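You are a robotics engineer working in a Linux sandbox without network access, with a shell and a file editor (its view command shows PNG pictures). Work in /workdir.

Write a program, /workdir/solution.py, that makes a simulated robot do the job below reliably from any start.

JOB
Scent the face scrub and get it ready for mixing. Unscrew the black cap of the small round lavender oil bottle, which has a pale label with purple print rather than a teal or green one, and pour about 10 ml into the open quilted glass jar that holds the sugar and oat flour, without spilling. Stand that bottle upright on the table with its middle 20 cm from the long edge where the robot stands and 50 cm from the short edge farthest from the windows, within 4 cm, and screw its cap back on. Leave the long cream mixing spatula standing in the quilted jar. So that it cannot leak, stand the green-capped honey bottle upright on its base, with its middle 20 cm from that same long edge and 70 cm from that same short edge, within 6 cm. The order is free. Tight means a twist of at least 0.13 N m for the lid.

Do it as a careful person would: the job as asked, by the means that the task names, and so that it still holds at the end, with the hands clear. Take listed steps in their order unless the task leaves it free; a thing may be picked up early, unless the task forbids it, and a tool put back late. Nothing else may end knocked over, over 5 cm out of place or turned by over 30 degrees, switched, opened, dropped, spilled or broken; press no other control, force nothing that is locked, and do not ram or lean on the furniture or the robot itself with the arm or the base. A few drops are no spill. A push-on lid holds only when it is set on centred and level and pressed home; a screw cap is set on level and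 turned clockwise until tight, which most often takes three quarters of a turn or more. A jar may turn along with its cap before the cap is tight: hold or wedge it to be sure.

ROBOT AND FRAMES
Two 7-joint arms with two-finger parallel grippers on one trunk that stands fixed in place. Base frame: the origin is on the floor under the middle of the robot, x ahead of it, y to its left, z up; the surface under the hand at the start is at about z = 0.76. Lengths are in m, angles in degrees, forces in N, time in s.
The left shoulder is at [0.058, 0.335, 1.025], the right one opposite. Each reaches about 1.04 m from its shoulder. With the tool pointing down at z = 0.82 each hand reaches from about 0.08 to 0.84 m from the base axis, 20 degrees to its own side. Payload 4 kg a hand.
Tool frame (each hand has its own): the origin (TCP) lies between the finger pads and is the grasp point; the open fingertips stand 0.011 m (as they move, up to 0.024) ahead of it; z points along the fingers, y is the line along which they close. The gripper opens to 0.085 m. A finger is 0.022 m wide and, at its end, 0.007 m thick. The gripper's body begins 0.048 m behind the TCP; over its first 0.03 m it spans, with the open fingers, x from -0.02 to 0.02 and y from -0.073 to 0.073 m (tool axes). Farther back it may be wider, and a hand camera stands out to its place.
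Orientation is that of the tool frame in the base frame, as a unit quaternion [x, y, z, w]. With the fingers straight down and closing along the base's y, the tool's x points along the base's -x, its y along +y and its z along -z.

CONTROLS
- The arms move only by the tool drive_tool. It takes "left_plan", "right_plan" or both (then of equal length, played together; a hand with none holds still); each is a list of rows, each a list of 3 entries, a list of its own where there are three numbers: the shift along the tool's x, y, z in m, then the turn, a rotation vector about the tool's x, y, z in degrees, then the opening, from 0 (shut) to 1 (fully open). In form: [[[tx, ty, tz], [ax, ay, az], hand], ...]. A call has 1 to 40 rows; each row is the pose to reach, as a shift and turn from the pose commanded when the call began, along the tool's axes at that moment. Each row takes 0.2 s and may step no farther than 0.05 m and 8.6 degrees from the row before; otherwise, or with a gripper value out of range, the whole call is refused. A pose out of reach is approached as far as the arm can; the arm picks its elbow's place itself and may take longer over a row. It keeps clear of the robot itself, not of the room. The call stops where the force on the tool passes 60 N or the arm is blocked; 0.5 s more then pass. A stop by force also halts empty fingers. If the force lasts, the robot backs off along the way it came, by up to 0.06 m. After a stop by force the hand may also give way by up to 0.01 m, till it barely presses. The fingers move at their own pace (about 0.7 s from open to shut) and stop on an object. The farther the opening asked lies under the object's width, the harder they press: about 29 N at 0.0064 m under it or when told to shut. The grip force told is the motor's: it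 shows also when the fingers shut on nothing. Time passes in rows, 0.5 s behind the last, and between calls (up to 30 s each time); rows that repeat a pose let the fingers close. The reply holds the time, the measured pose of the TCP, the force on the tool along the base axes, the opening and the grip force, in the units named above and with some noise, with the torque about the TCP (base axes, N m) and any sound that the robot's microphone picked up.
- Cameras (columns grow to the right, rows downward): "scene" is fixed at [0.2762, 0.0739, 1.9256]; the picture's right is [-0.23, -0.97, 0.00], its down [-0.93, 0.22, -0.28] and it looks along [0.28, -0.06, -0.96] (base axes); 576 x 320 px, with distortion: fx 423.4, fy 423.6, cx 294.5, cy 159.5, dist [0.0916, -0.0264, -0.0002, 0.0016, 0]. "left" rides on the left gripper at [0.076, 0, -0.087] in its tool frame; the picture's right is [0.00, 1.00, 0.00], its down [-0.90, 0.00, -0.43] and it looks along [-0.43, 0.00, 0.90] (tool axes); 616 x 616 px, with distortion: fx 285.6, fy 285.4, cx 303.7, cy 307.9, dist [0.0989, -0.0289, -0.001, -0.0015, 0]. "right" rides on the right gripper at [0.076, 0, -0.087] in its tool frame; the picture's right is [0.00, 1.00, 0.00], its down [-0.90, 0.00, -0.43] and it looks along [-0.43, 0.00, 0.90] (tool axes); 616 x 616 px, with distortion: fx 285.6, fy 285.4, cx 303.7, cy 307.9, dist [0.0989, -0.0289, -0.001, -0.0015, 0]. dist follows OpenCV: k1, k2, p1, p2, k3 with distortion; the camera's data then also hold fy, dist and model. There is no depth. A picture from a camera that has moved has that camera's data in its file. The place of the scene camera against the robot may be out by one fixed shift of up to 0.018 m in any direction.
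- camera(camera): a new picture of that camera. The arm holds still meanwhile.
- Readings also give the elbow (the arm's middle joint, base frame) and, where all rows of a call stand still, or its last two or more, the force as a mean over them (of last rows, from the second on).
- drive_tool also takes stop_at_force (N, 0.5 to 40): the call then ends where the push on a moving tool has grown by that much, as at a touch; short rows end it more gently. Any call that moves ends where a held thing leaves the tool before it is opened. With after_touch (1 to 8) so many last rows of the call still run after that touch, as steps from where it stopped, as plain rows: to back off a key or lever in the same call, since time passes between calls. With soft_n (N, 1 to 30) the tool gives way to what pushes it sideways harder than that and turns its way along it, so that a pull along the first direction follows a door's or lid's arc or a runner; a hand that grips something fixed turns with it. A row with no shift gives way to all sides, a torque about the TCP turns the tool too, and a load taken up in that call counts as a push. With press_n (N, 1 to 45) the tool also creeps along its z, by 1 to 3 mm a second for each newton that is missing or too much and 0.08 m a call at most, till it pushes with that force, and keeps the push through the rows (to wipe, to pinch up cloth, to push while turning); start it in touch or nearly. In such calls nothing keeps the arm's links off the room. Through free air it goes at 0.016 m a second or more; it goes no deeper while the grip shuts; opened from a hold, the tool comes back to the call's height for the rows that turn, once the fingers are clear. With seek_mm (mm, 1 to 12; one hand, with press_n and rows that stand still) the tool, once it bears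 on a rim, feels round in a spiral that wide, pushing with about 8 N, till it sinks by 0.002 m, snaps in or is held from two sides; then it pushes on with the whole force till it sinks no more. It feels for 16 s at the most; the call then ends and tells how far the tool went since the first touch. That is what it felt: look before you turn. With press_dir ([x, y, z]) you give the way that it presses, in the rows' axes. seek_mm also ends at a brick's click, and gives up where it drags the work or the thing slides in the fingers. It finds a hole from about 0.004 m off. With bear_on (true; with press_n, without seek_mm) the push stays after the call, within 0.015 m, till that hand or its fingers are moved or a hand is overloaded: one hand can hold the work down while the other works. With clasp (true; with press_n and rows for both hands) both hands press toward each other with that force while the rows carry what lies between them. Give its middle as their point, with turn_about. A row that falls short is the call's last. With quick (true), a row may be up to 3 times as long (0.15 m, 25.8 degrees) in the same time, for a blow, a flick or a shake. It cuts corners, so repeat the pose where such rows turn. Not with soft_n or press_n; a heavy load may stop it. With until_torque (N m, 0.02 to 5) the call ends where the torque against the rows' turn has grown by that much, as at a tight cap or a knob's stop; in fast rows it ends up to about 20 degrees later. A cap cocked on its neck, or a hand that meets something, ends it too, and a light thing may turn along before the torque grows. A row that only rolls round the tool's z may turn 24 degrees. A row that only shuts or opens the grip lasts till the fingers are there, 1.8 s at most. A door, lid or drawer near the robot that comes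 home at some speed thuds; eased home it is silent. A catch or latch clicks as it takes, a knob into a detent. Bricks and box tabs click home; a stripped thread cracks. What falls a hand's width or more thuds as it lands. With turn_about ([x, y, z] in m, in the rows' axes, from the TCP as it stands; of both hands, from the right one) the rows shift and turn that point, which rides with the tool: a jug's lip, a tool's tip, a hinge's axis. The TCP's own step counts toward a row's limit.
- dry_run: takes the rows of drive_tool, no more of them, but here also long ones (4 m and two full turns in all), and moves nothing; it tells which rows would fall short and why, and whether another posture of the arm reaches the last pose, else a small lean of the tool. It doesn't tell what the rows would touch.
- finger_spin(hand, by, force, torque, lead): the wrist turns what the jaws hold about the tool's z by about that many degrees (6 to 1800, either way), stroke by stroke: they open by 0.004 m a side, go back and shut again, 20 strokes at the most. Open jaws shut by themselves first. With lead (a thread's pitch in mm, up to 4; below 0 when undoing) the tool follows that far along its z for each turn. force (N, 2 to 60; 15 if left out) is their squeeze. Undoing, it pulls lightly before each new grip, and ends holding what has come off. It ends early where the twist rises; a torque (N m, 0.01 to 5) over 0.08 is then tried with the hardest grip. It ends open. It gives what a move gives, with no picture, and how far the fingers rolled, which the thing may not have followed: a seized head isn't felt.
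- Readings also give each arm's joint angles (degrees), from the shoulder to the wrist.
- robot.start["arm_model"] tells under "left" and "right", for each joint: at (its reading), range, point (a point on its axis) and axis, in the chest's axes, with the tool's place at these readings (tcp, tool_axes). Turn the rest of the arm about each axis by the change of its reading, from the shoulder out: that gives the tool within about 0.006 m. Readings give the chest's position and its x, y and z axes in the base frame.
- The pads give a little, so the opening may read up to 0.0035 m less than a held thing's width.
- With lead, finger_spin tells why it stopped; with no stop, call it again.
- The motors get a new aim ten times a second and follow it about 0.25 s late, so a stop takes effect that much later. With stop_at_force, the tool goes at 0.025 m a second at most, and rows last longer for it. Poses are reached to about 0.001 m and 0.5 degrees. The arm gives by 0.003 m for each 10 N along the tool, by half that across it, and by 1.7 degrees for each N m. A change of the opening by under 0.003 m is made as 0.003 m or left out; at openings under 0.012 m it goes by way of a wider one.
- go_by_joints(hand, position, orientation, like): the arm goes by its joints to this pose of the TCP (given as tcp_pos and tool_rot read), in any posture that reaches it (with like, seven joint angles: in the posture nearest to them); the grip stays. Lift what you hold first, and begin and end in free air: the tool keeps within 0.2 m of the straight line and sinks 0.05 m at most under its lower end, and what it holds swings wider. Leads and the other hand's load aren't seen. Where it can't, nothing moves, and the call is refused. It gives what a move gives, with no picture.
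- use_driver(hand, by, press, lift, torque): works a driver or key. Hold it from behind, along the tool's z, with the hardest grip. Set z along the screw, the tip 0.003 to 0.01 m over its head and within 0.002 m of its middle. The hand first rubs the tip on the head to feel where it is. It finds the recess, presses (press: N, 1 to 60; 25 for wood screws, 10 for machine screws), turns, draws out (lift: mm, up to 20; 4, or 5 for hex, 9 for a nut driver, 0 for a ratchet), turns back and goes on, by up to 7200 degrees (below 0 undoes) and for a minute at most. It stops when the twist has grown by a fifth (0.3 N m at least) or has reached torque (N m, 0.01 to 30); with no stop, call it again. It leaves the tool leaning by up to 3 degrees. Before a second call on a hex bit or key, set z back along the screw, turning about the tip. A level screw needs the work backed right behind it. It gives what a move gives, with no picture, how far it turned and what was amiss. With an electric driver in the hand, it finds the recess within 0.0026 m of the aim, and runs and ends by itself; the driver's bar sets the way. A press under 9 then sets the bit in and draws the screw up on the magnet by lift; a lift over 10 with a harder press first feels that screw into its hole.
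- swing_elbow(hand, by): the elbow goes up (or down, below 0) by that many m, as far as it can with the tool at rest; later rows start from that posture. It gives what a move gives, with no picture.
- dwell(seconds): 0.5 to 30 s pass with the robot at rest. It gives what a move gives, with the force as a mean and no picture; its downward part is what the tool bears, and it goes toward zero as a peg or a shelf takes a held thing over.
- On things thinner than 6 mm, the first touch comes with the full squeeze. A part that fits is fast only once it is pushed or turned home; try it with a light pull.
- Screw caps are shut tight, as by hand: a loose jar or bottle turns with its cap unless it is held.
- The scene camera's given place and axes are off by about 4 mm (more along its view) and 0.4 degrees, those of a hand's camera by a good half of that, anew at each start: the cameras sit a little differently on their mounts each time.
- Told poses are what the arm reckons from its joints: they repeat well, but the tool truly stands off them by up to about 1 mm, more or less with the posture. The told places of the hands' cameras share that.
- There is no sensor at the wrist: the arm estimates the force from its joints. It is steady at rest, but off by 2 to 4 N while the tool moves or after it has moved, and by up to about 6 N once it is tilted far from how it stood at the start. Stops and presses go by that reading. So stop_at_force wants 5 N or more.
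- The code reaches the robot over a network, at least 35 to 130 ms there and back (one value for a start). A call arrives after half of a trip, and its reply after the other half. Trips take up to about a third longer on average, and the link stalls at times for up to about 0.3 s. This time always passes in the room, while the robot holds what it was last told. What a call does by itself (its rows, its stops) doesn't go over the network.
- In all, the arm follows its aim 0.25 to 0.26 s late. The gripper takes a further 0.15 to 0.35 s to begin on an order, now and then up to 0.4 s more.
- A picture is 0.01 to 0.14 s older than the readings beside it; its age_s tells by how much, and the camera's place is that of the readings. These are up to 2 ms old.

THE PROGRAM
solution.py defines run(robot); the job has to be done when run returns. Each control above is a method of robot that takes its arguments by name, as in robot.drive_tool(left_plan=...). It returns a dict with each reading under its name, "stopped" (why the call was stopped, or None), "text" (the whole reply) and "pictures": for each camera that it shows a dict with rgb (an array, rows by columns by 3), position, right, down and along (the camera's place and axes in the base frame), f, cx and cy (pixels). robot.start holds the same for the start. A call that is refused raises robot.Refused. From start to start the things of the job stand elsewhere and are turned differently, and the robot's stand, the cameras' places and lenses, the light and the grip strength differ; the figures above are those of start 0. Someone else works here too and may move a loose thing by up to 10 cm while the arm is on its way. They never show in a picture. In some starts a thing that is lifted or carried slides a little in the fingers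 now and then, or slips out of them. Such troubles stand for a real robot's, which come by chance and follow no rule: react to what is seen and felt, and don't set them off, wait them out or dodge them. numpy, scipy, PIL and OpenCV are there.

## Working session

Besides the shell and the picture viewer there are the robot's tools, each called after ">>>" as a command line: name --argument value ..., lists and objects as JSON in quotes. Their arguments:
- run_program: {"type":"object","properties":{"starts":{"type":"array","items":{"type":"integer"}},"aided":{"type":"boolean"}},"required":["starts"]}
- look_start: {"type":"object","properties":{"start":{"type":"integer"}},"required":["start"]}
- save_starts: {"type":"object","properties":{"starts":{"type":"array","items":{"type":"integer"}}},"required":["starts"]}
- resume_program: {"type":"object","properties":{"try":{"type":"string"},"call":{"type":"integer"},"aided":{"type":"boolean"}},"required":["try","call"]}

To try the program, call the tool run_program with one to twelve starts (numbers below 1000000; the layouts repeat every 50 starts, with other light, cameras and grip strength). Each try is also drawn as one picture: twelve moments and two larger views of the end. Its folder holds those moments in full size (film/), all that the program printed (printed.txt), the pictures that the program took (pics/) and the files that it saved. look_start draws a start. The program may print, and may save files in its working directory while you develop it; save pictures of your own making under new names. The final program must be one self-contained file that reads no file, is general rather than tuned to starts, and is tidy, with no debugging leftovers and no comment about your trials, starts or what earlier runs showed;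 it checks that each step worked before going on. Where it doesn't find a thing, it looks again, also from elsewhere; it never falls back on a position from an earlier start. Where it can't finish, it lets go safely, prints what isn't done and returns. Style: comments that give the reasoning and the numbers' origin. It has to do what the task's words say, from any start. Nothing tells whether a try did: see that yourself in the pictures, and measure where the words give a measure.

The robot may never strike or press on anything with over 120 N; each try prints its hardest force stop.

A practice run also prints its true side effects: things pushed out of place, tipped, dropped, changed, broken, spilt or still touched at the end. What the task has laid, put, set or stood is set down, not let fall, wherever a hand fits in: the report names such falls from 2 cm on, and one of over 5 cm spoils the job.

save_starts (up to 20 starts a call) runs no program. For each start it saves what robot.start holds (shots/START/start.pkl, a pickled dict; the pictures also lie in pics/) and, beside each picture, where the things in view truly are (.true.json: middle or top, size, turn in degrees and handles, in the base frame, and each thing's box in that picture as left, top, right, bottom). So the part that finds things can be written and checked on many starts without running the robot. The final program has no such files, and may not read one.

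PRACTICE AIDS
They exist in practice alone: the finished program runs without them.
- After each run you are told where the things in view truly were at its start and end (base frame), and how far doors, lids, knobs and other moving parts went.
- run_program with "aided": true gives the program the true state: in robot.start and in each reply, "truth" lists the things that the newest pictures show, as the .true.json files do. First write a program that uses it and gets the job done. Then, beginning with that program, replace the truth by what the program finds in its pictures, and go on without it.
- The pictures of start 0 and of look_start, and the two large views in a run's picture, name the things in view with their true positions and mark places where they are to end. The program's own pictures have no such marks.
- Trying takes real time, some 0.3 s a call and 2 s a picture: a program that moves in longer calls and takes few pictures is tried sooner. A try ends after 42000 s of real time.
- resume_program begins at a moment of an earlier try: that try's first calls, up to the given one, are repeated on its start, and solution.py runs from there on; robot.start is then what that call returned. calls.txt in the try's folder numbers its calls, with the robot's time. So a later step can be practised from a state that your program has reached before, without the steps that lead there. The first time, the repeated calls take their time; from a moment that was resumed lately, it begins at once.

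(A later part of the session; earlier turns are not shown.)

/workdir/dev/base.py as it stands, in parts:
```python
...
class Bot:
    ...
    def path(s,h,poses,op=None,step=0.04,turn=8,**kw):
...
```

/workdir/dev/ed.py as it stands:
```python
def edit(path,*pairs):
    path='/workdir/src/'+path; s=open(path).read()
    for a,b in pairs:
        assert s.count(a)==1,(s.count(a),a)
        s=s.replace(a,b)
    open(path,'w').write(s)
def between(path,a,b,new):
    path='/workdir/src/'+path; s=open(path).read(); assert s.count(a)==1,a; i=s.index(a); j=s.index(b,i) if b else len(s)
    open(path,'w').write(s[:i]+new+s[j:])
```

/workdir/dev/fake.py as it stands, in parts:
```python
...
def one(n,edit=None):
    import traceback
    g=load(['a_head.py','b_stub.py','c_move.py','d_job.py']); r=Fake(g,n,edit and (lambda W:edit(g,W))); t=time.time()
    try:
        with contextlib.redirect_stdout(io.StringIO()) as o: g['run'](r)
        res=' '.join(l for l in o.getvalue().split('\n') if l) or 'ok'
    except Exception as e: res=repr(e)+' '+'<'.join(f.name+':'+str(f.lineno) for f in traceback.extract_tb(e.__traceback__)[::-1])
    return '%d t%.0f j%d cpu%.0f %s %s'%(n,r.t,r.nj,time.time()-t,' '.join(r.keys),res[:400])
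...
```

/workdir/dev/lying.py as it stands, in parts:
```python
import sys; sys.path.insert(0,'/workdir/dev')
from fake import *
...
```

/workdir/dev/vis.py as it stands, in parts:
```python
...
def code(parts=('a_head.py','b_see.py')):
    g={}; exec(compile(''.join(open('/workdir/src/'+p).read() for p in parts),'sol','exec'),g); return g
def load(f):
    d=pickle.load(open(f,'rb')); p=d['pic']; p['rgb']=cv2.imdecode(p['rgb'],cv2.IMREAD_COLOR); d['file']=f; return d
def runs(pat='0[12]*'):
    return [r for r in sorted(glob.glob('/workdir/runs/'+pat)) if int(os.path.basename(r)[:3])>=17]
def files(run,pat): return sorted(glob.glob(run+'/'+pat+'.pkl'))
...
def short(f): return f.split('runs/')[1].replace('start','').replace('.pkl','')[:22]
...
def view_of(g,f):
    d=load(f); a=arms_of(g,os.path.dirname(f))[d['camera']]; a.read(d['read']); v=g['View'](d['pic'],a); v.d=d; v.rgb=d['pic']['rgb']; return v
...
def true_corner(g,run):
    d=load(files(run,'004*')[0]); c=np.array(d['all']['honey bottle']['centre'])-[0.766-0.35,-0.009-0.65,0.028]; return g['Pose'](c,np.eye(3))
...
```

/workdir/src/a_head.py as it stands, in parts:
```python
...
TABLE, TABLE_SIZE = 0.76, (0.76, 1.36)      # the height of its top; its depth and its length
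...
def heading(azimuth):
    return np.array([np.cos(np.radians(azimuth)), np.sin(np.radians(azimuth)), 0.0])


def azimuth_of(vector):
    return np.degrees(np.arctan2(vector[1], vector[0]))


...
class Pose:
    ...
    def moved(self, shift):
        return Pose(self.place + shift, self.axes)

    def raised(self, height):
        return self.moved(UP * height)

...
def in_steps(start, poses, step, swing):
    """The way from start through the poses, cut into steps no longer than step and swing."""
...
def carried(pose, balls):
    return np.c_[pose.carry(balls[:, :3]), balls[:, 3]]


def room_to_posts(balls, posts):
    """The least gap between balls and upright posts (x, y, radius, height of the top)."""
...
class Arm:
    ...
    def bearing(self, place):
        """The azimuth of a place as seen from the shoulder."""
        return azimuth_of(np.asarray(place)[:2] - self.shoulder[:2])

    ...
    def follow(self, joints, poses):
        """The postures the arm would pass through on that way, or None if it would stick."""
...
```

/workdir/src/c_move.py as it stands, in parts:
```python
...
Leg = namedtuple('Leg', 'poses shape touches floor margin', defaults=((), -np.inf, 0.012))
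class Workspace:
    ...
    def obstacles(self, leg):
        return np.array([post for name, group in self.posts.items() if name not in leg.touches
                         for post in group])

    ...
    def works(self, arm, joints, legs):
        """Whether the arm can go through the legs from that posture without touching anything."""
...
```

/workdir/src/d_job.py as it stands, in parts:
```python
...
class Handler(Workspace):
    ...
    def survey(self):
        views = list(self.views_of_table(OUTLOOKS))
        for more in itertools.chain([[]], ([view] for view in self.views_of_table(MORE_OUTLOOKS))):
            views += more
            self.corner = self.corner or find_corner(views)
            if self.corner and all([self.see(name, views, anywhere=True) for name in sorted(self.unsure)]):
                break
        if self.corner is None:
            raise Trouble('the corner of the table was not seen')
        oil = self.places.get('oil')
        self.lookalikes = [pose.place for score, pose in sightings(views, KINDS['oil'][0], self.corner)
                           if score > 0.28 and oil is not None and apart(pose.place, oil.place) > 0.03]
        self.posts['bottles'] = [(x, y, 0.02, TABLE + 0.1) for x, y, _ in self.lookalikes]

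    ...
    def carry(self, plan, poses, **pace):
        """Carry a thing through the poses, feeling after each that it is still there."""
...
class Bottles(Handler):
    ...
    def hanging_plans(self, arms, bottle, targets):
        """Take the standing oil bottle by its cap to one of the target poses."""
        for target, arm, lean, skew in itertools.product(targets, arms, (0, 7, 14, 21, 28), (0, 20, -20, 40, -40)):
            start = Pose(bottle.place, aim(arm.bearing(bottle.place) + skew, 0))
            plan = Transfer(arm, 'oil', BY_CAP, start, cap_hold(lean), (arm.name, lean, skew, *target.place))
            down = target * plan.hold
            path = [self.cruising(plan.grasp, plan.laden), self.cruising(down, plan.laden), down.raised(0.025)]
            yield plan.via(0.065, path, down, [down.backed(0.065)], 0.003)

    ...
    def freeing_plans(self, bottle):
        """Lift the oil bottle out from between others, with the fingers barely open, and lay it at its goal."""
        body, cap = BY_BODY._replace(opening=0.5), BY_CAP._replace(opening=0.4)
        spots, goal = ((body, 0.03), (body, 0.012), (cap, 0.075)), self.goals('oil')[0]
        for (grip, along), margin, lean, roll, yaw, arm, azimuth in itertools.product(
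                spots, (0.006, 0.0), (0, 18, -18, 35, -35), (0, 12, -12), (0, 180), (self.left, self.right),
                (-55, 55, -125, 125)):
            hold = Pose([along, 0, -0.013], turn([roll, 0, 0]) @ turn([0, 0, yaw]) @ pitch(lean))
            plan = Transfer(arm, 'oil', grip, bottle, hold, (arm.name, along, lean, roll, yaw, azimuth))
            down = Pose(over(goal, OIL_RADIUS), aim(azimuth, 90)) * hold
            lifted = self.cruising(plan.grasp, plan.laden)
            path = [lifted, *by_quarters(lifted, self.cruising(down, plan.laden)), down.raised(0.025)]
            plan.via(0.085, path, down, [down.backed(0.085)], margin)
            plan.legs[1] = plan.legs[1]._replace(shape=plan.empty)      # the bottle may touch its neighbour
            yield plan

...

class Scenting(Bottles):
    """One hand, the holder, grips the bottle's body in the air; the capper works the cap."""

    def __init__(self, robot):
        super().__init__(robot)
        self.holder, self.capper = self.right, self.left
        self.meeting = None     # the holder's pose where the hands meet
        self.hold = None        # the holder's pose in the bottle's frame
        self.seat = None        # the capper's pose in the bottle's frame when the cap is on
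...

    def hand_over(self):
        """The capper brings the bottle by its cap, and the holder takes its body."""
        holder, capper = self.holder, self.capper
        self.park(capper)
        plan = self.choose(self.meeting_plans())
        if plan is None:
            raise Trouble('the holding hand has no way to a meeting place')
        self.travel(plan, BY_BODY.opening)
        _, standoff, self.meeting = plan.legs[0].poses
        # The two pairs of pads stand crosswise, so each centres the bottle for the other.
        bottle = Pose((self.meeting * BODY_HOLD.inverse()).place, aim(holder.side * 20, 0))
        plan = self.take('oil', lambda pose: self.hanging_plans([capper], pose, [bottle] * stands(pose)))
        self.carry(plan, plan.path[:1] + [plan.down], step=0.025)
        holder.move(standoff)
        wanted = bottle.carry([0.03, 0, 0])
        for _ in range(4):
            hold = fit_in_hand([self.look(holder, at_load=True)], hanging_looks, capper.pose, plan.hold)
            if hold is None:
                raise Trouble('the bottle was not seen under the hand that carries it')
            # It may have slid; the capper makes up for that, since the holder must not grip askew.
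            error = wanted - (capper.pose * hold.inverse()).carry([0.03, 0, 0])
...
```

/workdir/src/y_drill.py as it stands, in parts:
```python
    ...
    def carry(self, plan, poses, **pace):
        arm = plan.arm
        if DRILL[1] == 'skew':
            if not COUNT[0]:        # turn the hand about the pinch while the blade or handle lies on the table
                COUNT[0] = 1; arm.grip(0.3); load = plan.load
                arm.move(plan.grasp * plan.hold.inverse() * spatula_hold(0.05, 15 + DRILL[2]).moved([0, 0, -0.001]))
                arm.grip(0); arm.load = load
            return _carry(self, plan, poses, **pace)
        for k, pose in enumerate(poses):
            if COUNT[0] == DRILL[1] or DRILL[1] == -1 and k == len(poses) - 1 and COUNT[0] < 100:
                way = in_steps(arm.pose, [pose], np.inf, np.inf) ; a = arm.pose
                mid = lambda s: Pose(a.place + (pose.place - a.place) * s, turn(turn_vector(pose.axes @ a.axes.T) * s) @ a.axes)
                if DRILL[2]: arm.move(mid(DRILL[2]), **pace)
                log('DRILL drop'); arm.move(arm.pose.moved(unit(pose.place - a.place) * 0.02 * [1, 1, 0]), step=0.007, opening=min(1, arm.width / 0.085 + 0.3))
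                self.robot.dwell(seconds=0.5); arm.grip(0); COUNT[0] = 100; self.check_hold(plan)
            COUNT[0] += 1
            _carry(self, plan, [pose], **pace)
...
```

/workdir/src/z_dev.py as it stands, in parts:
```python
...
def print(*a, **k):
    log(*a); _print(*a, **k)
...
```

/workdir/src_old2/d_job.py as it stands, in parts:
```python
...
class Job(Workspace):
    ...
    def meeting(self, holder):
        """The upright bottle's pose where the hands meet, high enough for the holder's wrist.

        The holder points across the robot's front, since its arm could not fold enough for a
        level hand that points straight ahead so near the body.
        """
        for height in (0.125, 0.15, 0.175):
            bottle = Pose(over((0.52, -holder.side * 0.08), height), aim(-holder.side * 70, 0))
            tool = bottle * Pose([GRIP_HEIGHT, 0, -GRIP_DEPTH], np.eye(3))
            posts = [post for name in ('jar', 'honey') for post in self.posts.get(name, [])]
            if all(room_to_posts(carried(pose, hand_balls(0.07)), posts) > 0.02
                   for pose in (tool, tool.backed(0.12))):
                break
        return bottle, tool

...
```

```bash
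cd /workdir; grep -v "pic " runs/027_start112/log.txt | grep -v "travel<try_to_go" | cut -c1-170 | sed -n 20,90p
```

```text
#26 t53 drive l grip<check_hold<check_hold<carry p[0.5977, 0.2719, 0.9728] w0.0474 F[1.7, -0.2, -1.2] q[8, 34, 3, 72, -2, 73, -4] 
Trying to stand the lavender bottle at its place: the oil slipped out of the fingers.
    FIND oil n2 NONE 0.8s
    FIND oil n3 NONE 1.1s
    FIND oil n3 NONE 1.3s
    FIND oil n4 NONE 0.9s
    FIND oil n3 NONE 1.3s
    FIND oil n5 NONE 0.9s
    FIND oil n3 NONE 1.1s
    FIND oil n6 NONE 1.1s
    FIND oil n3 NONE 1.1s
    FIND oil n7 NONE 1.1s
    FIND oil n3 NONE 1.1s
    FIND oil n8 NONE 1.3s
    FIND oil n3 NONE 1.0s
    FIND oil n9 NONE 1.5s
    FIND oil n3 NONE 1.0s
    FIND oil n10 NONE 1.6s
    FIND oil n3 [0.585, 0.338, 0.776] up0 err[7, 2, -20] 1.0s
#55 t128 drive l move<travel<take<shift_bottle p[0.5966, 0.3123, 0.8727] w0.0432 F[-0.5, 0.1, -0.6] q[38, 61, 78, 84, -59, 83, -71] 
    FIND oil n1 [0.629, 0.173, 0.776] up0 err[25, -88, -20] 0.2s
#57 t131 drive l move<travel<take<shift_bottle p[0.5964, 0.3125, 1.0394] w0.0432 F[0.5, 0.0, -0.1] q[35, 49, 83, 65, -50, 101, -79] 
#58 t138 go_by l go_by_joints<travel<take<shift_bottle p[0.6116, 0.1717, 1.039] w0.0432 F[-0.6, 0.9, -0.5] q[27, 40, -1, 54, 22, 91, 44] 
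#59 t140 drive l move<travel<take<shift_bottle p[0.6118, 0.1723, 0.8696] w0.0432 F[0.1, 2.2, -0.3] q[27, 48, 0, 72, 24, 67, 34] 
    FIND oil n1 [0.605, 0.307, 0.776] up0 err[18, -32, -20] 0.2s
#61 t147 drive l move<travel<take<shift_bottle p[0.6058, 0.3045, 0.8693] w0.0432 F[0.5, -0.4, -1.4] q[4, 42, 20, 83, -35, 63, -67] 
    FIND oil n1 [0.617, 0.148, 0.776] up0 err[19, -111, -20] 0.3s
#63 t150 drive l move<travel<take<shift_bottle p[0.5941, 0.1745, 0.8725] w0.0432 F[0.4, 0.3, -1.2] q[38, 38, 30, 92, -20, 44, -101] 
    FIND oil n1 NONE 0.3s
    FIND oil n2 NONE 0.7s
    FIND oil n3 NONE 1.1s
    FIND oil n3 NONE 1.1s
    FIND oil n4 NONE 0.6s
    FIND oil n3 NONE 1.1s
    FIND oil n5 NONE 0.7s
    FIND oil n3 NONE 1.1s
    FIND oil n6 NONE 0.9s
    FIND oil n3 NONE 1.1s
    FIND oil n7 NONE 1.1s
    FIND oil n3 NONE 1.1s
    FIND oil n8 NONE 1.2s
    FIND oil n3 NONE 1.1s
    FIND oil n9 NONE 1.4s
    FIND oil n3 NONE 1.1s
    FIND oil n10 NONE 1.5s
    FIND oil n3 [0.584, 0.338, 0.776] up0 err[7, 2, -20] 1.1s
#92 t223 drive l move<travel<take<shift_bottle p[0.5959, 0.3119, 0.8731] w0.0432 F[-0.8, 0.4, 0.4] q[39, 63, 83, 84, -62, 86, -69] 
    FIND oil n1 [0.629, 0.173, 0.776] up0 err[26, -87, -20] 0.3s
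#94 t226 drive l move<travel<take<shift_bottle p[0.5951, 0.3114, 1.0395] w0.0432 F[0.0, -0.4, -0.3] q[36, 52, 89, 66, -54, 104, -78] 
Trying to stand the lavender bottle at its place: the left arm would not change its posture.
#97 t238 drive l move<travel<take<shift_bottle p[0.613, 0.1727, 0.8701] w0.0432 F[0.8, 2.5, -0.2] q[175, -69, 104, 73, 80, 100, 8] 
    FIND oil n1 NONE 0.3s
    FIND oil n2 NONE 0.8s
    FIND oil n3 NONE 1.0s
    FIND oil n3 NONE 1.1s
    FIND oil n4 NONE 0.6s
    FIND oil n3 NONE 1.1s
    FIND oil n5 NONE 0.7s
    FIND oil n3 NONE 1.1s
    FIND oil n6 NONE 0.9s
    FIND oil n3 NONE 1.1s
    FIND oil n7 NONE 1.0s
    FIND oil n3 NONE 1.0s
    FIND oil n8 NONE 1.2s
    FIND oil n3 NONE 1.0s
    FIND oil n9 NONE 1.4s
    FIND oil n3 NONE 1.0s
    FIND oil n10 NONE 1.4s
    FIND oil n3 [0.583, 0.338, 0.776] up0 err[7, 2, -20] 1.0s
#130 t317 drive l move<travel<take<shift_bottle p[0.5933, 0.3104, 0.8723] w0.0432 F[-0.9, 1.8, 0.5] q[15, 40, 22, 83, -16, 60, -102] 
    FIND oil n1 [0.65, 0.125, 0.776] up0 err[42, -137, -20] 0.2s
```

```bash
cd /workdir; cat dev/reg.sh; ls dev; cat dev/vis.py; cat dev/reg.py 2>/dev/null | head -50; python - <<'E'
import pickle,glob
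T={}
for f in glob.glob('runs/027_start100/*.pkl'):
    for k,v in pickle.load(open(f,'rb'))['all'].items(): T[k]=v
for k,v in T.items(): print(k,v.get('centre'),v.get('size'))
E
```

```text
cd /workdir; (python -m dev.reg "$1" 0 & python -m dev.reg "$1" 1; wait); python - <<'F'
import pickle,numpy as np
a,b=(pickle.load(open('/workdir/v/reg%d.pkl'%i,'rb')) for i in(0,1))
for k in a:
    r=a[k]+b.get(k,[]); print(k,len(r),'low',[(n,round(float(t),3)) for n,t,f in sorted(r,key=lambda x:x[1]*(-1 if k=='corner' else 1))[:3]],'false',[(n,round(float(f),2)) for n,t,f in sorted(r,key=lambda x:-x[2])[:3]],'median',round(float(np.median([x[1] for x in r])),2))
F
base.py
e1.py
e10.py
e11.py
e2.py
e3.py
e4.py
e5.py
e6.py
e7.py
e8.py
e9.py
ed.py
fake.py
ff.sh
fitctl.py
kin.py
lying.py
parts.py
pourlib.py
reg.py
reg.sh
rep.py
tfind.py
vis.py
"""offline harness: pictures with truth"""
import os,sys,glob,pickle,json,time
import numpy as np,cv2
from types import SimpleNamespace
sys.path.insert(0,'/workdir')
from sheet import sheet
def code(parts=('a_head.py','b_see.py')):
    g={}; exec(compile(''.join(open('/workdir/src/'+p).read() for p in parts),'sol','exec'),g); return g
def load(f):
    d=pickle.load(open(f,'rb')); p=d['pic']; p['rgb']=cv2.imdecode(p['rgb'],cv2.IMREAD_COLOR); d['file']=f; return d
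def runs(pat='0[12]*'):
    return [r for r in sorted(glob.glob('/workdir/runs/'+pat)) if int(os.path.basename(r)[:3])>=17]
def files(run,pat): return sorted(glob.glob(run+'/'+pat+'.pkl'))
def truth(d,name):
    t=d['truth'] or []
    for x in t:
        if x['name']==name: return x
    return d['all'].get(name)
def short(f): return f.split('runs/')[1].replace('start','').replace('.pkl','')[:22]
def mark(im,px,col=(255,0,0),z=1,o=(0,0)):
    for u,v in np.reshape(px,(-1,2)):
        if np.isfinite(u) and abs(u)<5000 and abs(v)<5000: cv2.circle(im,(int(round(((u-o[0]+.5)*z-.5)*4)),int(round(((v-o[1]+.5)*z-.5)*4))),4,col,-1,cv2.LINE_AA,2)
def crop(rgb,c,h,z):
    x0,y0=int(c[0]-h),int(c[1]-h); P=cv2.copyMakeBorder(rgb,700,700,700,700,0)
    x0=int(np.clip(x0,-690,1300-2*h)); y0=int(np.clip(y0,-690,1300-2*h))
    return cv2.resize(P[y0+700:y0+700+2*h,x0+700:x0+700+2*h],None,fx=z,fy=z,interpolation=cv2.INTER_CUBIC),(x0,y0)
def label(im,t): cv2.putText(im,t,(3,12),0,0.42,(255,0,0),1); return im
_cal={}
def start_of(run):
    n=int(run.split('start')[1].split('/')[0]); f=f'/workdir/shots/{n}/start.pkl'
    if not os.path.exists(f): f=run+'/start.pk'
    return pickle.load(open(f if os.path.exists(f) else '/workdir/shots/0/start.pkl','rb'))
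def arms_of(g,run,calibrate=True):
    if run not in _cal:
        st=start_of(run); A={h:g['Arm'](SimpleNamespace(start=st),h) for h in('left','right')}
        for f in (files(run,'00[24]*') if calibrate else []):
            d=load(f); a=A[d['camera']]; a.read(d['read']); g['calibrate'](a,g['View'](d['pic'],a))
        _cal[run]=A
    return _cal[run]
def view_of(g,f):
    d=load(f); a=arms_of(g,os.path.dirname(f))[d['camera']]; a.read(d['read']); v=g['View'](d['pic'],a); v.d=d; v.rgb=d['pic']['rgb']; return v
def true_pose(g,d,name):
    Pose,aim=g['Pose'],g['aim']
    t=truth(d,{'oil':'lavender oil bottle','jar':'quilted glass jar','spatula':'mixing spatula','honey':'honey bottle'}[name]); c=np.array(t['centre'])
    if name=='oil': return Pose(c-[0,0,.04],aim(0,0))
    if name=='jar': return Pose(c-[0,0,.0505],aim(0,0))
    if name=='spatula': return Pose(c+[0,0,.0005],aim(t['yaw']+180,90))
    return Pose(c,aim(t['yaw']+90,90) if t['tilt']>45 else aim(t['yaw']+90,0))
def rectify(v,pose,xr,yr,z=0,res=0.0004):
    X,Y=np.meshgrid(np.arange(xr[1],xr[0],-res),np.arange(yr[0],yr[1],res),indexing='ij'); P=pose.carry(np.dstack([X,Y,0*X+z]))
    return cv2.remap(v.rgb,v.pixels(P).astype(np.float32),None,cv2.INTER_CUBIC)

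def true_corner(g,run):
    d=load(files(run,'004*')[0]); c=np.array(d['all']['honey bottle']['centre'])-[0.766-0.35,-0.009-0.65,0.028]; return g['Pose'](c,np.eye(3))
def true_held(g,v):
    """bottle pose from truth centre, axis taken as the hand's x (holder views)"""
    t=truth(v.d,'lavender oil bottle'); ax=v.tool.axes
    return g['Pose'](np.array(t['centre'])-ax[:,0]*0.04,ax)
"""regression of the finders on the survey views: true and best false agreement"""
from dev.vis import *
g=code(); R={}
for r in runs(sys.argv[1])[int(sys.argv[2])::2]:
    fs=files(r,'00[1-4]*')
    if len(fs)<4 or not load(fs[0])['truth']: continue
    V=[view_of(g,f) for f in fs]; c=true_corner(g,r); C=g['find_corner'](V); R.setdefault('corner',[]).append((short(fs[0])[:7],np.linalg.norm(C.place-c.place) if C else 1,0))
    for name in('jar','oil','spatula','honey'):
        T=true_pose(g,V[-1].d,name); res=g['sightings'](V,g['KINDS'][name][0],c)
        good=[s for s,P in res if P.is_near(T,0.02,15)]; bad=[s for s,P in res if not P.is_near(T,0.02,15)]
        if name=='oil': bad=bad[2:]
        R.setdefault(name,[]).append((short(fs[0])[:7],max(good,default=0),max(bad,default=0)))
pickle.dump(R,open('v/reg%s.pkl'%sys.argv[2],'wb'))
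lavender oil bottle [0.719, 0.243, 0.776] [0.032, 0.032, 0.08]
quilted glass jar [0.611, -0.207, 0.811] [0.066, 0.066, 0.101]
white table None [1.36, 0.76]
mixing spatula [0.607, -0.317, 0.762] [0.175, 0.021, 0.005]
honey bottle [0.766, -0.009, 0.788] [0.076, 0.056, 0.178]
vanilla cap [0.71, 0.195, 0.858] [0.024, 0.024, 0.015]
large measuring spoon [0.765, -0.192, 0.769] [0.134, 0.046, 0.018]
metal screw band [0.735, 0.099, 0.768] [0.073, 0.073, 0.016]
lid12 [0.665, 0.575, 0.834] [0.024, 0.024, 0.018]
eucalyptus oil bottle [0.665, 0.575, 0.8] [0.032, 0.032, 0.08]
small gift jar [0.705, 0.45, 0.788] [0.066, 0.066, 0.056]
lid7 [0.75, 0.335, 0.834] [0.024, 0.024, 0.018]
vanilla extract bottle [0.71, 0.195, 0.811] [0.046, 0.025, 0.102]
tea tree oil bottle [0.75, 0.335, 0.8] [0.032, 0.032, 0.08]
lid5 [0.685, 0.237, 0.776] [0.024, 0.024, 0.018]
gift jar lid [0.78, 0.565, 0.811] [0.074, 0.074, 0.016]
brown sugar tub lid [0.935, 0.285, 0.832] [0.096, 0.096, 0.014]
brown sugar tub [0.935, 0.285, 0.798] [0.089, 0.089, 0.076]
white sugar tub lid [0.905, 0.425, 0.832] [0.096, 0.096, 0.014]
flat metal lid [0.735, 0.098, 0.761] [0.068, 0.068, 0.002]
white sugar tub [0.905, 0.425, 0.798] [0.089, 0.089, 0.076]
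honey cap [0.843, 0.025, 0.788] [0.039, 0.039, 0.023]
honey flip lid [0.855, 0.03, 0.789] None
lid3 [0.63, 0.144, 0.903] [0.024, 0.024, 0.018]
lid2 [0.594, 0.09, 0.776] [0.024, 0.024, 0.018]
lid4 [0.492, 0.187, 0.841] [0.024, 0.024, 0.018]
```

```bash
cd /workdir; cat > dev/alike.py <<'E'
from dev.vis import *
g=code()
for r in runs('02[4-7]*')[int(sys.argv[1])::2]:
    fs=files(r,'00[1-4]*')
    if len(fs)<4 or not load(fs[0])['truth']: continue
    V=[view_of(g,f) for f in fs]; c=true_corner(g,r); off=c.place-[0.35,0.65,0.76]
    res=g['sightings'](V,g['KINDS']['oil'][0],c); out=[]
    for nm,p in (('van',[0.71,0.195]),('tea',[0.75,0.335])):
        p=np.array(p)+off[:2]; near=[(round(float(s),2),np.round((P.place[:2]-p)*1000).astype(int).tolist()) for s,P in res if g['apart'](P.place,p)<0.06]
        out.append((nm,near))
    rest=[(round(float(s),2),(P.place-off)[:2].round(2).tolist()) for s,P in res if s>0.2 and min(g['apart'](P.place-off,p) for p in ([0.71,0.195],[0.75,0.335],[0.785,0.265],[0.665,0.575]))>0.04]
    print(short(fs[0])[:7],out,rest,flush=True)
E
(python -m dev.alike 0 & python -m dev.alike 1; wait) | sed "s/'//g; s/, /,/g" | cut -c1-170
```

```text
024_11/ [(van,[(0.39,[-7,-1])]),(tea,[(0.49,[0,1])])] [(0.35,[1.04,0.58]),(0.27,[1.0,0.55])]
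024_10/ [(van,[(0.38,[-10,0])]),(tea,[(0.45,[-2,2])])] [(0.3,[1.04,0.58]),(0.24,[0.99,0.55])]
024_16/ [(van,[(0.38,[-11,-3])]),(tea,[(0.5,[-3,-2])])] [(0.33,[1.04,0.57]),(0.28,[1.0,0.55])]
024_17/ [(van,[(0.35,[15,2])]),(tea,[(0.57,[2,1])])] [(0.33,[1.05,0.58]),(0.3,[1.0,0.54]),(0.26,[1.07,0.39])]
024_21/ [(van,[(0.36,[-5,0])]),(tea,[(0.52,[-3,0])])] [(0.32,[1.04,0.58]),(0.26,[1.02,0.56])]
024_23/ [(van,[(0.36,[19,1]),(0.33,[-7,11])]),(tea,[(0.59,[2,1])])] [(0.33,[1.05,0.58]),(0.26,[1.0,0.54]),(0.24,[1.02,0.56])]
024_29/ [(van,[(0.35,[-8,11])]),(tea,[(0.55,[-2,-1])])] [(0.36,[1.04,0.57]),(0.27,[1.08,0.39])]
024_3/0 [(van,[(0.37,[-8,10])]),(tea,[(0.54,[-1,-2])])] [(0.34,[1.04,0.57]),(0.27,[1.08,0.39])]
024_33/ [(van,[(0.4,[15,1]),(0.35,[-10,-8])]),(tea,[(0.54,[-6,-1])])] [(0.34,[1.03,0.57]),(0.26,[1.01,0.56])]
024_36/ [(van,[(0.35,[-4,12]),(0.19,[27,-4])]),(tea,[(0.49,[0,2])])] [(0.34,[1.05,0.58]),(0.25,[1.02,0.57])]
024_4/0 [(van,[(0.37,[-8,13])]),(tea,[(0.56,[1,1])])] [(0.35,[1.05,0.58])]
024_5/0 [(van,[(0.38,[20,2]),(0.34,[-7,10])]),(tea,[(0.58,[1,1])])] [(0.35,[1.04,0.58])]
025_11/ [(van,[(0.38,[-8,-1])]),(tea,[(0.5,[0,0])])] [(0.34,[1.05,0.58]),(0.27,[1.0,0.55])]
025_56/ [(van,[(0.38,[-6,13])]),(tea,[(0.54,[3,0])])] [(0.35,[1.05,0.58]),(0.28,[1.09,0.4]),(0.26,[1.03,0.56])]
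025_57/ [(van,[(0.33,[1,11])]),(tea,[(0.48,[3,0])])] [(0.32,[1.05,0.58]),(0.26,[1.01,0.56])]
025_58/ [(van,[(0.36,[-7,11]),(0.31,[20,2])]),(tea,[(0.59,[2,1])])] [(0.35,[1.05,0.58])]
025_62/ [(van,[(0.34,[-7,13])]),(tea,[(0.58,[1,1])])] [(0.35,[1.04,0.58]),(0.29,[1.0,0.55]),(0.26,[1.02,0.56])]
025_63/ [(van,[(0.35,[17,-1]),(0.3,[-10,9])]),(tea,[(0.55,[-1,-2])])] [(0.34,[1.04,0.57]),(0.29,[0.99,0.54])]
025_65/ [(van,[(0.36,[16,2]),(0.3,[-9,10])]),(tea,[(0.49,[-1,0])])] [(0.31,[1.04,0.58]),(0.23,[1.02,0.56])]
025_64/ [(van,[(0.34,[-9,12])]),(tea,[(0.57,[-2,0])])] [(0.36,[1.04,0.58]),(0.29,[1.0,0.55])]
025_67/ [(van,[(0.37,[16,1])]),(tea,[(0.54,[3,0])])] [(0.33,[1.05,0.58]),(0.28,[1.01,0.54]),(0.22,[1.03,0.56])]
025_68/ [(van,[(0.34,[17,-1]),(0.3,[-7,8])]),(tea,[(0.58,[0,-3])])] [(0.32,[1.04,0.57]),(0.27,[0.99,0.54]),(0.23,[1.02,0.55])]
025_69/ [(van,[(0.32,[-7,12])]),(tea,[(0.59,[-2,2])])] [(0.38,[1.04,0.58]),(0.3,[1.0,0.55])]
025_86/ [(van,[(0.35,[-4,10])]),(tea,[(0.48,[-1,-1])])] [(0.31,[1.04,0.57]),(0.26,[0.99,0.54])]
026_100 [(van,[(0.41,[-10,-1])]),(tea,[(0.45,[-3,-1])])] [(0.34,[1.04,0.57]),(0.29,[0.99,0.55])]
026_101 [(van,[(0.38,[20,-2]),(0.34,[-9,5])]),(tea,[(0.55,[0,-3])])] [(0.34,[1.05,0.57]),(0.28,[0.99,0.54])]
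026_102 [(van,[(0.3,[-6,-2])]),(tea,[(0.56,[0,-1])])] [(0.37,[1.04,0.58]),(0.29,[1.0,0.55])]
026_103 [(van,[(0.32,[-13,14]),(0.32,[12,-2])]),(tea,[(0.54,[-3,0])])] [(0.33,[1.04,0.57]),(0.29,[0.99,0.54])]
026_104 [(van,[(0.37,[-9,13])]),(tea,[(0.56,[1,-1])])] [(0.35,[1.05,0.58]),(0.28,[1.0,0.55])]
026_105 [(van,[(0.35,[22,1]),(0.32,[-5,9])]),(tea,[(0.47,[3,1])])] [(0.3,[1.05,0.58]),(0.21,[1.03,0.56])]
026_107 [(van,[(0.34,[-4,-1])]),(tea,[(0.53,[-2,3])])] [(0.34,[1.04,0.58]),(0.26,[1.0,0.56]),(0.25,[1.09,0.4])]
026_106 [(van,[(0.33,[-10,14])]),(tea,[(0.57,[-2,1])])] [(0.34,[1.04,0.57]),(0.27,[1.0,0.55])]
026_109 [(van,[(0.3,[-10,11])]),(tea,[(0.48,[-3,-1])])] [(0.3,[1.04,0.58]),(0.23,[0.99,0.54])]
026_108 [(van,[(0.33,[-6,6]),(0.33,[22,-2])]),(tea,[(0.56,[3,-3])])] [(0.34,[1.05,0.57]),(0.26,[1.03,0.56])]
027_105 [(van,[(0.36,[21,1]),(0.32,[-5,9])]),(tea,[(0.47,[1,1])])] [(0.29,[1.05,0.58]),(0.21,[1.02,0.56])]
027_100 [(van,[(0.42,[-10,-1])]),(tea,[(0.46,[-3,0])])] [(0.34,[1.04,0.57]),(0.3,[0.99,0.55])]
027_111 [(van,[(0.37,[-8,1])]),(tea,[(0.52,[2,2])])] [(0.33,[1.05,0.58]),(0.26,[1.0,0.56])]
027_110 [(van,[(0.39,[-9,0])]),(tea,[(0.46,[-3,2])])] [(0.33,[1.04,0.58]),(0.26,[0.99,0.55])]
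027_113 [(van,[(0.34,[19,1]),(0.29,[-5,10])]),(tea,[(0.51,[3,0])])] [(0.3,[1.05,0.58]),(0.27,[1.0,0.54])]
027_112 [(van,[(0.37,[9,-2])]),(tea,[(0.55,[-2,0])])] [(0.34,[1.04,0.58]),(0.29,[1.0,0.54]),(0.28,[1.07,0.39])]
027_115 [(van,[(0.35,[18,-1]),(0.3,[-7,8])]),(tea,[(0.55,[1,-2])])] [(0.31,[1.04,0.57])]
027_114 [(van,[(0.31,[-13,12])]),(tea,[(0.52,[-2,-2])])] [(0.3,[1.04,0.57]),(0.23,[0.99,0.54])]
027_116 [(van,[(0.37,[-8,-1])]),(tea,[(0.47,[0,0])])] [(0.26,[1.05,0.57]),(0.24,[1.02,0.56])]
027_117 [(van,[(0.32,[-2,12])]),(tea,[(0.52,[3,2])])] [(0.3,[1.05,0.58]),(0.26,[1.09,0.41])]
027_118 [(van,[(0.36,[16,1]),(0.32,[-9,10])]),(tea,[(0.57,[1,0])])] [(0.33,[1.05,0.58]),(0.29,[1.08,0.4]),(0.25,[1.03,0.56])]
027_119 [(van,[(0.31,[-5,12])]),(tea,[(0.54,[0,1])])] [(0.32,[1.04,0.58]),(0.26,[1.08,0.4])]
```

```bash
cd /workdir; cat > t.py <<'E'
from dev.ed import *
edit('d_job.py',
('''if score > 0.28 and oil''','''if score > 0.2 and oil'''),
('''[(x, y, 0.02, TABLE + 0.1) for x, y, _ in self.lookalikes]''','''[(x, y, 0.02, TABLE + 0.105) for x, y, _ in self.lookalikes]'''),
('''((body, 0.03), (body, 0.012), (cap, 0.075)), self''','''((body, 0.03), (body, 0.012), (cap, 0.075), (body, 0.006)), self'''),
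('''        for (grip, along), margin, lean, roll, yaw, arm, azimuth in itertools.product(
                spots, (0.006, 0.0), (0, 18''','''        # The posts are 0.004 m wider than the bottles that they stand for.
        for margin, (grip, along), lean, roll, yaw, arm, azimuth in itertools.product(
                (0.003, -0.003), spots, (0, 18'''),
('''    def hand_over(self):
''','''    def way_out(self, plan):
        """The widest lane out from between the other bottles, so low that a slip does no harm.

        Where there is none, the bottle is carried over them.
        """
        low, posts = plan.grasp.raised(0.03), self.obstacles(Leg([], None))
        under = plan.down.raised(low.place[2] - plan.down.place[2])
        ways = [[low, low.moved(heading(azimuth_of(under.place - low.place) + angle) * reach), *end]
                for end, reach, angle in itertools.product(([under, plan.down], [plan.down]), (0.14, 0.2),
                                                           sorted(range(-72, 73, 6), key=abs))]
        way = max(ways, key=lambda way: min(0.03, *(room_to_posts(carried(pose, plan.laden), posts)
                                                    for pose in in_steps(low, way, 0.02, 10))))
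        clear = self.works(plan.arm, plan.arm.joints, [Leg(way, plan.laden, margin=0.018)])
        return way if clear else [plan.path[0], plan.down]

    def hand_over(self):
'''),
('''self.carry(plan, plan.path[:1] + [plan.down], step=0.025)''','''self.carry(plan, self.way_out(plan), step=0.025)'''))
E
python t.py; cat > dev/lane.py <<'E'
import sys; sys.path.insert(0,'/workdir/dev')
from fake import *
class Stop(Exception): pass
def edit_for(k):
    def e(g,W):
        rng=np.random.default_rng(k); c=W['corner']-[0.35,0.65,0.76]; van=[c+np.array([0.71,0.195,0.76])+np.r_[d,0] for d in ([[-0.008,0.013]],[[0.02,0]],[[0.017,0],[-0.009,0.01]],[[-0.01,-0.003]])[k%4]]
        oth=[c+[0.75,0.335,0.76],*van]; g['sightings']=lambda *a:[(1,g['Pose'](p,np.eye(3))) for p in oth]
        true=np.array([[*(c[:2]+p[:2]),p[2],0.76+p[3]] for p in np.array([[0.75,0.335,0.016,0.083],[0.71,0.195,0.023,0.106],[0.705,0.45,0.037,0.06],[0.935,0.285,0.048,0.08],[0.905,0.425,0.048,0.08],[0.735,0.099,0.037,0.016],[0.78,0.565,0.037,0.06]])])
        if k>=40:
            while True:
                p=W['oil'].place+g['heading'](rng.uniform(0,360))*rng.uniform(0.04,0.1)
                if min(g['apart'](p,t)-t[2] for t in true)>0.04: break
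            W['oil']=g['Pose'](p,W['oil'].axes)
        wo=g['Scenting'].way_out
        def way_out(s,plan):
            t=time.time(); w=wo(s,plan); t=time.time()-t
            room=min(g['room_to_posts'](g['carried'](P,plan.laden),true) for P in g['in_steps'](plan.grasp,w,0.01,5))
            print(k,(W['oil'].place-c)[:2].round(2),plan.arm.name[0],'n',len(w),'true room %.3f'%room,'%.1fs'%t,file=sys.stderr); raise Stop
        g['Scenting'].way_out=way_out
    return e
for k in map(int,sys.argv[1:]):
    r=one(k%40,edit_for(k))
    if 'Stop' not in r: print(r[:150],file=sys.stderr)
E
(timeout 570 python dev/lane.py $(seq 0 2 79) 2> v/f1.txt &  timeout 570 python dev/lane.py $(seq 1 2 79) 2> v/f2.txt; wait); sort -n v/f1.txt v/f2.txt | paste - - | cut -c1-200
```

```text
0 [0.78 0.26] l n 2 true room 0.018 0.4s	1 [0.78 0.26] l n 2 true room 0.019 0.4s
2 [0.78 0.26] l n 2 true room 0.018 0.4s	3 [0.78 0.26] l n 4 true room 0.009 0.4s
4 [0.78 0.26] l n 4 true room 0.009 0.4s	5 [0.78 0.26] l n 2 true room 0.019 0.5s
6 [0.78 0.26] l n 2 true room 0.018 0.4s	7 [0.78 0.26] l n 4 true room 0.009 0.6s
8 [0.78 0.26] l n 2 true room 0.019 0.5s	8 t150 j3 cpu6 s:r,15,0 h:l,F,0,0,-8,55,0 h:r,T,0,0,20,55,0 Trying to pour 10 ml of the lavender oil into the jar: no hand can take the oil at [0.7  0
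9 [0.78 0.26] l n 2 true room 0.018 0.4s	10 [0.78 0.26] l n 2 true room 0.018 0.4s
11 [0.78 0.26] l n 4 true room 0.009 0.4s	12 [0.78 0.26] l n 4 true room 0.009 0.4s
13 [0.78 0.26] l n 3 true room 0.022 0.4s	14 [0.78 0.26] l n 2 true room 0.018 0.4s
15 [0.78 0.26] l n 4 true room 0.009 0.4s	16 [0.78 0.26] l n 4 true room 0.009 0.4s
17 [0.78 0.26] l n 3 true room 0.025 0.4s	18 [0.78 0.26] l n 3 true room 0.022 0.5s
19 [0.78 0.26] l n 4 true room 0.009 0.4s	20 [0.78 0.26] l n 4 true room 0.009 0.4s
21 [0.78 0.26] l n 2 true room 0.019 0.4s	22 [0.78 0.26] l n 4 true room 0.009 0.4s
23 [0.78 0.26] l n 4 true room 0.009 0.4s	24 [0.78 0.26] l n 2 true room 0.019 0.5s
25 [0.78 0.26] l n 2 true room 0.019 0.4s	26 [0.78 0.26] l n 4 true room 0.009 0.4s
27 [0.78 0.26] l n 4 true room 0.009 0.6s	28 [0.78 0.26] l n 4 true room 0.009 0.5s
29 [0.78 0.26] l n 2 true room 0.018 0.4s	30 [0.78 0.26] l n 4 true room 0.009 0.4s
31 [0.78 0.26] l n 4 true room 0.009 0.4s	32 [0.78 0.26] l n 4 true room 0.009 0.4s
33 [0.78 0.26] l n 2 true room 0.019 0.5s	34 [0.78 0.26] l n 4 true room 0.009 0.4s
35 [0.78 0.26] l n 4 true room 0.009 0.5s	36 [0.78 0.26] l n 2 true room 0.019 0.4s
37 [0.78 0.26] l n 2 true room 0.018 0.4s	38 [0.78 0.26] l n 2 true room 0.018 0.4s
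39 [0.78 0.26] l n 4 true room 0.009 0.4s	40 [0.77 0.18] l n 4 true room 0.009 0.4s
41 [0.85 0.33] l n 4 true room 0.009 0.6s	42 [0.79 0.2 ] l n 4 true room 0.009 0.4s
43 [0.79 0.21] l n 4 true room 0.009 0.4s	44 [0.82 0.3 ] l n 4 true room 0.009 0.5s
45 [0.79 0.18] l n 4 true room 0.009 0.4s	46 [0.82 0.24] l n 4 true room 0.009 0.4s
47 [0.78 0.18] l n 4 true room 0.009 0.3s	49 [0.76 0.23] l n 2 true room 0.018 0.4s
50 [0.81 0.18] l n 4 true room 0.009 0.4s	51 [0.84 0.24] l n 4 true room 0.009 0.4s
52 [0.74 0.26] l n 4 true room 0.009 0.4s	53 [0.85 0.31] l n 4 true room 0.009 0.5s
54 [0.84 0.3 ] l n 4 true room 0.009 0.5s	55 [0.83 0.18] l n 4 true room 0.009 0.5s
56 [0.78 0.22] l n 4 true room 0.009 0.4s	57 [0.82 0.21] l n 3 true room 0.009 0.4s
58 [0.81 0.23] l n 3 true room 0.009 0.5s	59 [0.83 0.31] l n 4 true room 0.009 0.5s
60 [0.83 0.21] l n 4 true room 0.009 0.4s	61 [0.69 0.31] l n 4 true room 0.029 0.4s
62 [0.8  0.21] l n 4 true room 0.009 0.4s	63 [0.81 0.33] l n 4 true room 0.009 0.5s
64 [0.85 0.24] l n 4 true room 0.009 0.5s	65 [0.86 0.24] l n 4 true room 0.009 0.5s
66 [0.86 0.23] l n 4 true room 0.009 0.4s	67 [0.73 0.26] l n 4 true room 0.006 0.4s
68 [0.69 0.27] l n 2 true room 0.020 0.4s	69 [0.84 0.2 ] l n 4 true room 0.009 0.4s
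70 [0.78 0.2 ] l n 2 true room 0.028 0.4s	71 [0.79 0.19] l n 4 true room 0.009 0.4s
72 [0.81 0.23] l n 4 true room 0.009 0.4s	73 [0.73 0.27] l n 4 true room 0.025 0.4s
74 [0.84 0.22] l n 4 true room 0.009 0.4s	75 [0.86 0.23] l n 4 true room 0.009 0.4s
76 [0.82 0.17] l n 4 true room 0.009 0.4s	77 [0.8  0.19] l n 4 true room 0.009 0.4s
78 [0.82 0.22] l n 4 true room 0.009 0.4s	79 [0.82 0.24] l n 4 true room 0.009 0.4s
```

```bash
cd /workdir; cat > t.py <<'E'
import sys; ks=sys.argv[1:]; sys.argv=sys.argv[:1]; sys.path.insert(0,'dev')
from lane import *
def ed(k):
    def e(g,W):
        edit_for(k)(g,W); globals().update({n:g[n] for n in ('heading','azimuth_of','room_to_posts','carried','in_steps','Leg')})
        print(k,(W['oil'].place-W['corner']+[0.35,0.65,0.76]).round(3),file=sys.stderr)
        def way_out(s,plan):
            low, posts = plan.grasp.raised(0.03), s.obstacles(Leg([], None))
            under = plan.down.raised(low.place[2] - plan.down.place[2]); print(plan.key[:3],azimuth_of(under.place - low.place),file=sys.stderr)
            for a in range(-72,73,6):
                way=[low, low.moved(heading(azimuth_of(under.place - low.place) + a) * 0.14), under, plan.down]
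                r=[room_to_posts(carried(pose, plan.laden), posts) for pose in in_steps(low, way, 0.02, 10)]
                if min(r)>0.012: print(a,np.argmin(r),round(min(r),3),s.works(plan.arm, plan.arm.joints, [Leg(way, plan.laden, margin=0.012)]),plan.arm.follow(plan.arm.joints,way) is not None,file=sys.stderr)
            raise Stop
        g['Scenting'].way_out=way_out
    return e
for k in (0,1,3,48): print(one(k%40,ed(k))[:260])
E
python t.py
```

```text
0 t33 j1 cpu1  Stop() way_out:14<hand_over:945<scent:1188<work:1397<run:1412<one:55
1 t33 j1 cpu1  Stop() way_out:14<hand_over:945<scent:1188<work:1397<run:1412<one:55
3 t37 j2 cpu1  Stop() way_out:14<hand_over:945<scent:1188<work:1397<run:1412<one:55
8 t150 j3 cpu6 s:r,15,0 h:l,F,0,0,-8,55,0 h:r,T,0,0,20,55,0 Trying to pour 10 ml of the lavender oil into the jar: no hand can take the oil at [0.7  0.36 0.76]. Trying to pour 10 ml of the lavender oil into the jar: no hand can take the oil at [0.7  0.36 0.76]0 [0.785 0.265 0.76 ]
('left', 14, 0) -145.13168220842255
-48 3 0.017 True True
-42 2 0.022 True True
-36 5 0.016 True True
30 6 0.013 True True
36 4 0.023 True True
42 0 0.028 True True
48 0 0.028 True True
54 0 0.028 True True
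60 0 0.028 True True
66 0 0.028 True True
72 0 0.028 True True
1 [0.785 0.265 0.76 ]
('left', 7, 0) -132.9450691252759
-60 3 0.017 True True
-54 2 0.022 True True
-48 1 0.026 True True
-42 4 0.022 True True
-36 4 0.016 True True
42 4 0.017 True True
48 4 0.024 True True
54 0 0.029 False False
60 0 0.029 False False
66 0 0.029 False False
72 0 0.029 False False
3 [0.785 0.265 0.76 ]
('left', 0, 0) -132.4551956201869
-60 3 0.017 True True
-54 3 0.023 True True
-48 2 0.026 True True
-42 5 0.021 True True
24 5 0.021 True True
30 5 0.03 True True
36 0 0.032 True True
42 0 0.032 True True
48 0 0.032 True True
54 0 0.032 False False
60 0 0.032 False False
66 0 0.032 False False
72 0 0.032 False False
48 [0.704 0.258 0.76 ]
```

```bash
cd /workdir; cat > t.py <<'E'
from dev.ed import *
between('d_job.py','    def way_out(self, plan):','    def hand_over(self):','''    def way_out(self, plan):
        """Draw the bottle out through the widest lane between the others, so low that a slip does no harm.

        Where there is no such lane, it is carried over them.
        """
        arm, low, posts = plan.arm, plan.grasp.raised(0.03), self.obstacles(Leg([], None))
        under = plan.down.raised(low.place[2] - plan.down.place[2])
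        ways = [[low, low.moved(-heading(arm.bearing(low.place) + angle) * reach), *end]
                for end, reach, angle in itertools.product(([under, plan.down], [plan.down]), (0.14, 0.2),
                                                           range(-32, 33, 4))]
        way = max(ways, key=lambda way: min(room_to_posts(carried(pose, plan.laden), posts)
                                            for pose in in_steps(low, way, 0.02, 10)).round(3))
        return way if self.works(arm, arm.joints, [Leg(way, plan.laden, margin=0.018)]) else [plan.path[0], plan.down]

''')
edit('d_job.py',
('''        for target, arm, lean, skew in itertools.product(targets, arms, (0, 7, 14, 21, 28), (0, 20, -20, 40, -40)):
''','''        holds = [*itertools.product((0, 7, 14, 21, 28), (0, 20, -20, 40, -40)),
                 *itertools.product((0, 14), (65, -65, 90, -90))]
        for target, arm, (lean, skew) in itertools.product(targets, arms, holds):
'''))
E
python t.py; (timeout 570 python dev/lane.py $(seq 0 2 119) 2> v/f1.txt &  timeout 570 python dev/lane.py $(seq 1 2 119) 2> v/f2.txt; wait); sort -n v/f1.txt v/f2.txt | sed 's/true room//; s/ 0\.[0-9]s//' | cut -c1-130 | paste - - - - 
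```

```text
0 [0.78 0.26] l n 2  0.018	1 [0.78 0.26] l n 4  0.024	2 [0.78 0.26] l n 4  0.027	3 [0.78 0.26] l n 4  0.025
4 [0.78 0.26] l n 4  0.027	5 [0.78 0.26] l n 2  0.019	6 [0.78 0.26] l n 4  0.027	7 [0.78 0.26] l n 4  0.021
8 [0.78 0.26] l n 2  0.019	9 [0.78 0.26] l n 4  0.025	10 [0.78 0.26] l n 4  0.028	11 [0.78 0.26] l n 4  0.021
12 [0.78 0.26] l n 4  0.028	13 [0.78 0.26] l n 4  0.025	14 [0.78 0.26] l n 4  0.028	15 [0.78 0.26] l n 4  0.025
16 [0.78 0.26] l n 4  0.028	17 [0.78 0.26] l n 4  0.025	18 [0.78 0.26] l n 4  0.027	19 [0.78 0.26] l n 4  0.025
20 [0.78 0.26] l n 4  0.027	21 [0.78 0.26] l n 2  0.019	22 [0.78 0.26] l n 4  0.028	23 [0.78 0.26] l n 4  0.025
24 [0.78 0.26] l n 2  0.019	25 [0.78 0.26] l n 2  0.019	26 [0.78 0.26] l n 4  0.028	27 [0.78 0.26] l n 4  0.021
28 [0.78 0.26] l n 4  0.027	29 [0.78 0.26] l n 4  0.025	30 [0.78 0.26] l n 4  0.028	31 [0.78 0.26] l n 4  0.025
32 [0.78 0.26] l n 4  0.028	33 [0.78 0.26] l n 2  0.019	34 [0.78 0.26] l n 4  0.028	35 [0.78 0.26] l n 4  0.025
36 [0.78 0.26] l n 2  0.019	37 [0.78 0.26] l n 4  0.025	38 [0.78 0.26] l n 4  0.028	39 [0.78 0.26] l n 4  0.021
40 [0.77 0.18] l n 2  0.021	41 [0.85 0.33] l n 2  0.018	42 [0.79 0.2 ] l n 2  0.027	43 [0.79 0.21] l n 4  0.011
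44 [0.82 0.3 ] l n 2  0.018	45 [0.79 0.18] l n 2  0.038	46 [0.82 0.24] l n 4  0.027	47 [0.78 0.18] l n 2  0.028
48 [0.7  0.26] l n 2  0.019	49 [0.76 0.23] l n 2  0.018	50 [0.81 0.18] l n 2  0.030	51 [0.84 0.24] l n 4  0.023
52 [0.74 0.26] l n 4  0.019	53 [0.85 0.31] l n 2  0.019	54 [0.84 0.3 ] l n 2  0.018	55 [0.83 0.18] l n 4  0.014
56 [0.78 0.22] l n 4  0.021	57 [0.82 0.21] l n 4  0.026	58 [0.81 0.23] l n 4  0.026	59 [0.83 0.31] l n 2  0.018
60 [0.83 0.21] l n 4  0.022	61 [0.69 0.31] l n 4  0.031	62 [0.8  0.21] l n 2  0.029	63 [0.81 0.33] l n 2  0.017
64 [0.85 0.24] l n 4  0.024	65 [0.86 0.24] l n 4  0.021	66 [0.86 0.23] l n 2  0.026	67 [0.73 0.26] l n 4  0.006
68 [0.69 0.27] l n 2  0.020	69 [0.84 0.2 ] l n 2  0.037	70 [0.78 0.2 ] l n 2  0.028	71 [0.79 0.19] l n 2  0.030
72 [0.81 0.23] l n 4  0.026	73 [0.73 0.27] l n 4  0.025	74 [0.84 0.22] l n 4  0.025	75 [0.86 0.23] l n 3  0.019
76 [0.82 0.17] l n 4  0.009	77 [0.8  0.19] l n 2  0.031	78 [0.82 0.22] l n 4  0.025	79 [0.82 0.24] l n 4  0.023
80 [0.78 0.22] l n 4  0.020	81 [0.85 0.22] l n 4  0.022	82 [0.8  0.36] l n 2  0.018	83 [0.83 0.22] l n 4  0.021
84 [0.77 0.17] l n 4  0.000	85 [0.72 0.28] l n 4  0.024	86 [0.83 0.25] l n 4  0.026	87 [0.82 0.33] l n 2  0.017
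88 [0.81 0.34] l n 2  0.018	89 [0.78 0.22] l n 2  0.018	90 [0.72 0.26] l n 4  0.022	91 [0.81 0.21] l n 4  0.018
92 [0.82 0.27] l n 4  0.026	93 [0.72 0.28] l n 4  0.025	94 [0.78 0.22] l n 2  0.019	95 [0.83 0.34] l n 2  0.018
96 [0.77 0.18] l n 2  0.023	97 [0.82 0.34] l n 2  0.018	98 [0.84 0.29] l n 2  0.020	99 [0.71 0.26] l n 2  0.006
100 [0.82 0.2 ] l n 4  0.021	101 [0.84 0.24] l n 4  0.006	102 [0.83 0.33] l n 2  0.017	103 [0.82 0.35] l n 2  0.017
104 [0.83 0.2 ] l n 4  0.009	105 [0.84 0.31] l n 2  0.018	106 [0.83 0.26] l n 4  0.028	107 [0.7  0.26] l n 2  0.011
108 [0.83 0.2 ] l n 4  0.006	109 [0.79 0.21] l n 2  0.023	110 [0.85 0.24] l n 4  0.026	111 [0.81 0.31] l n 2  0.018
112 [0.85 0.33] l n 2  0.017	113 [0.83 0.29] l n 4  0.001	114 [0.78 0.22] l n 2  0.022	115 [0.83 0.27] l n 4  0.024
116 [0.83 0.35] l n 2  0.018	117 [0.82 0.23] l n 4  0.015	118 [0.74 0.26] l n 4  0.027	119 [0.81 0.22] l n 4  0.022
```

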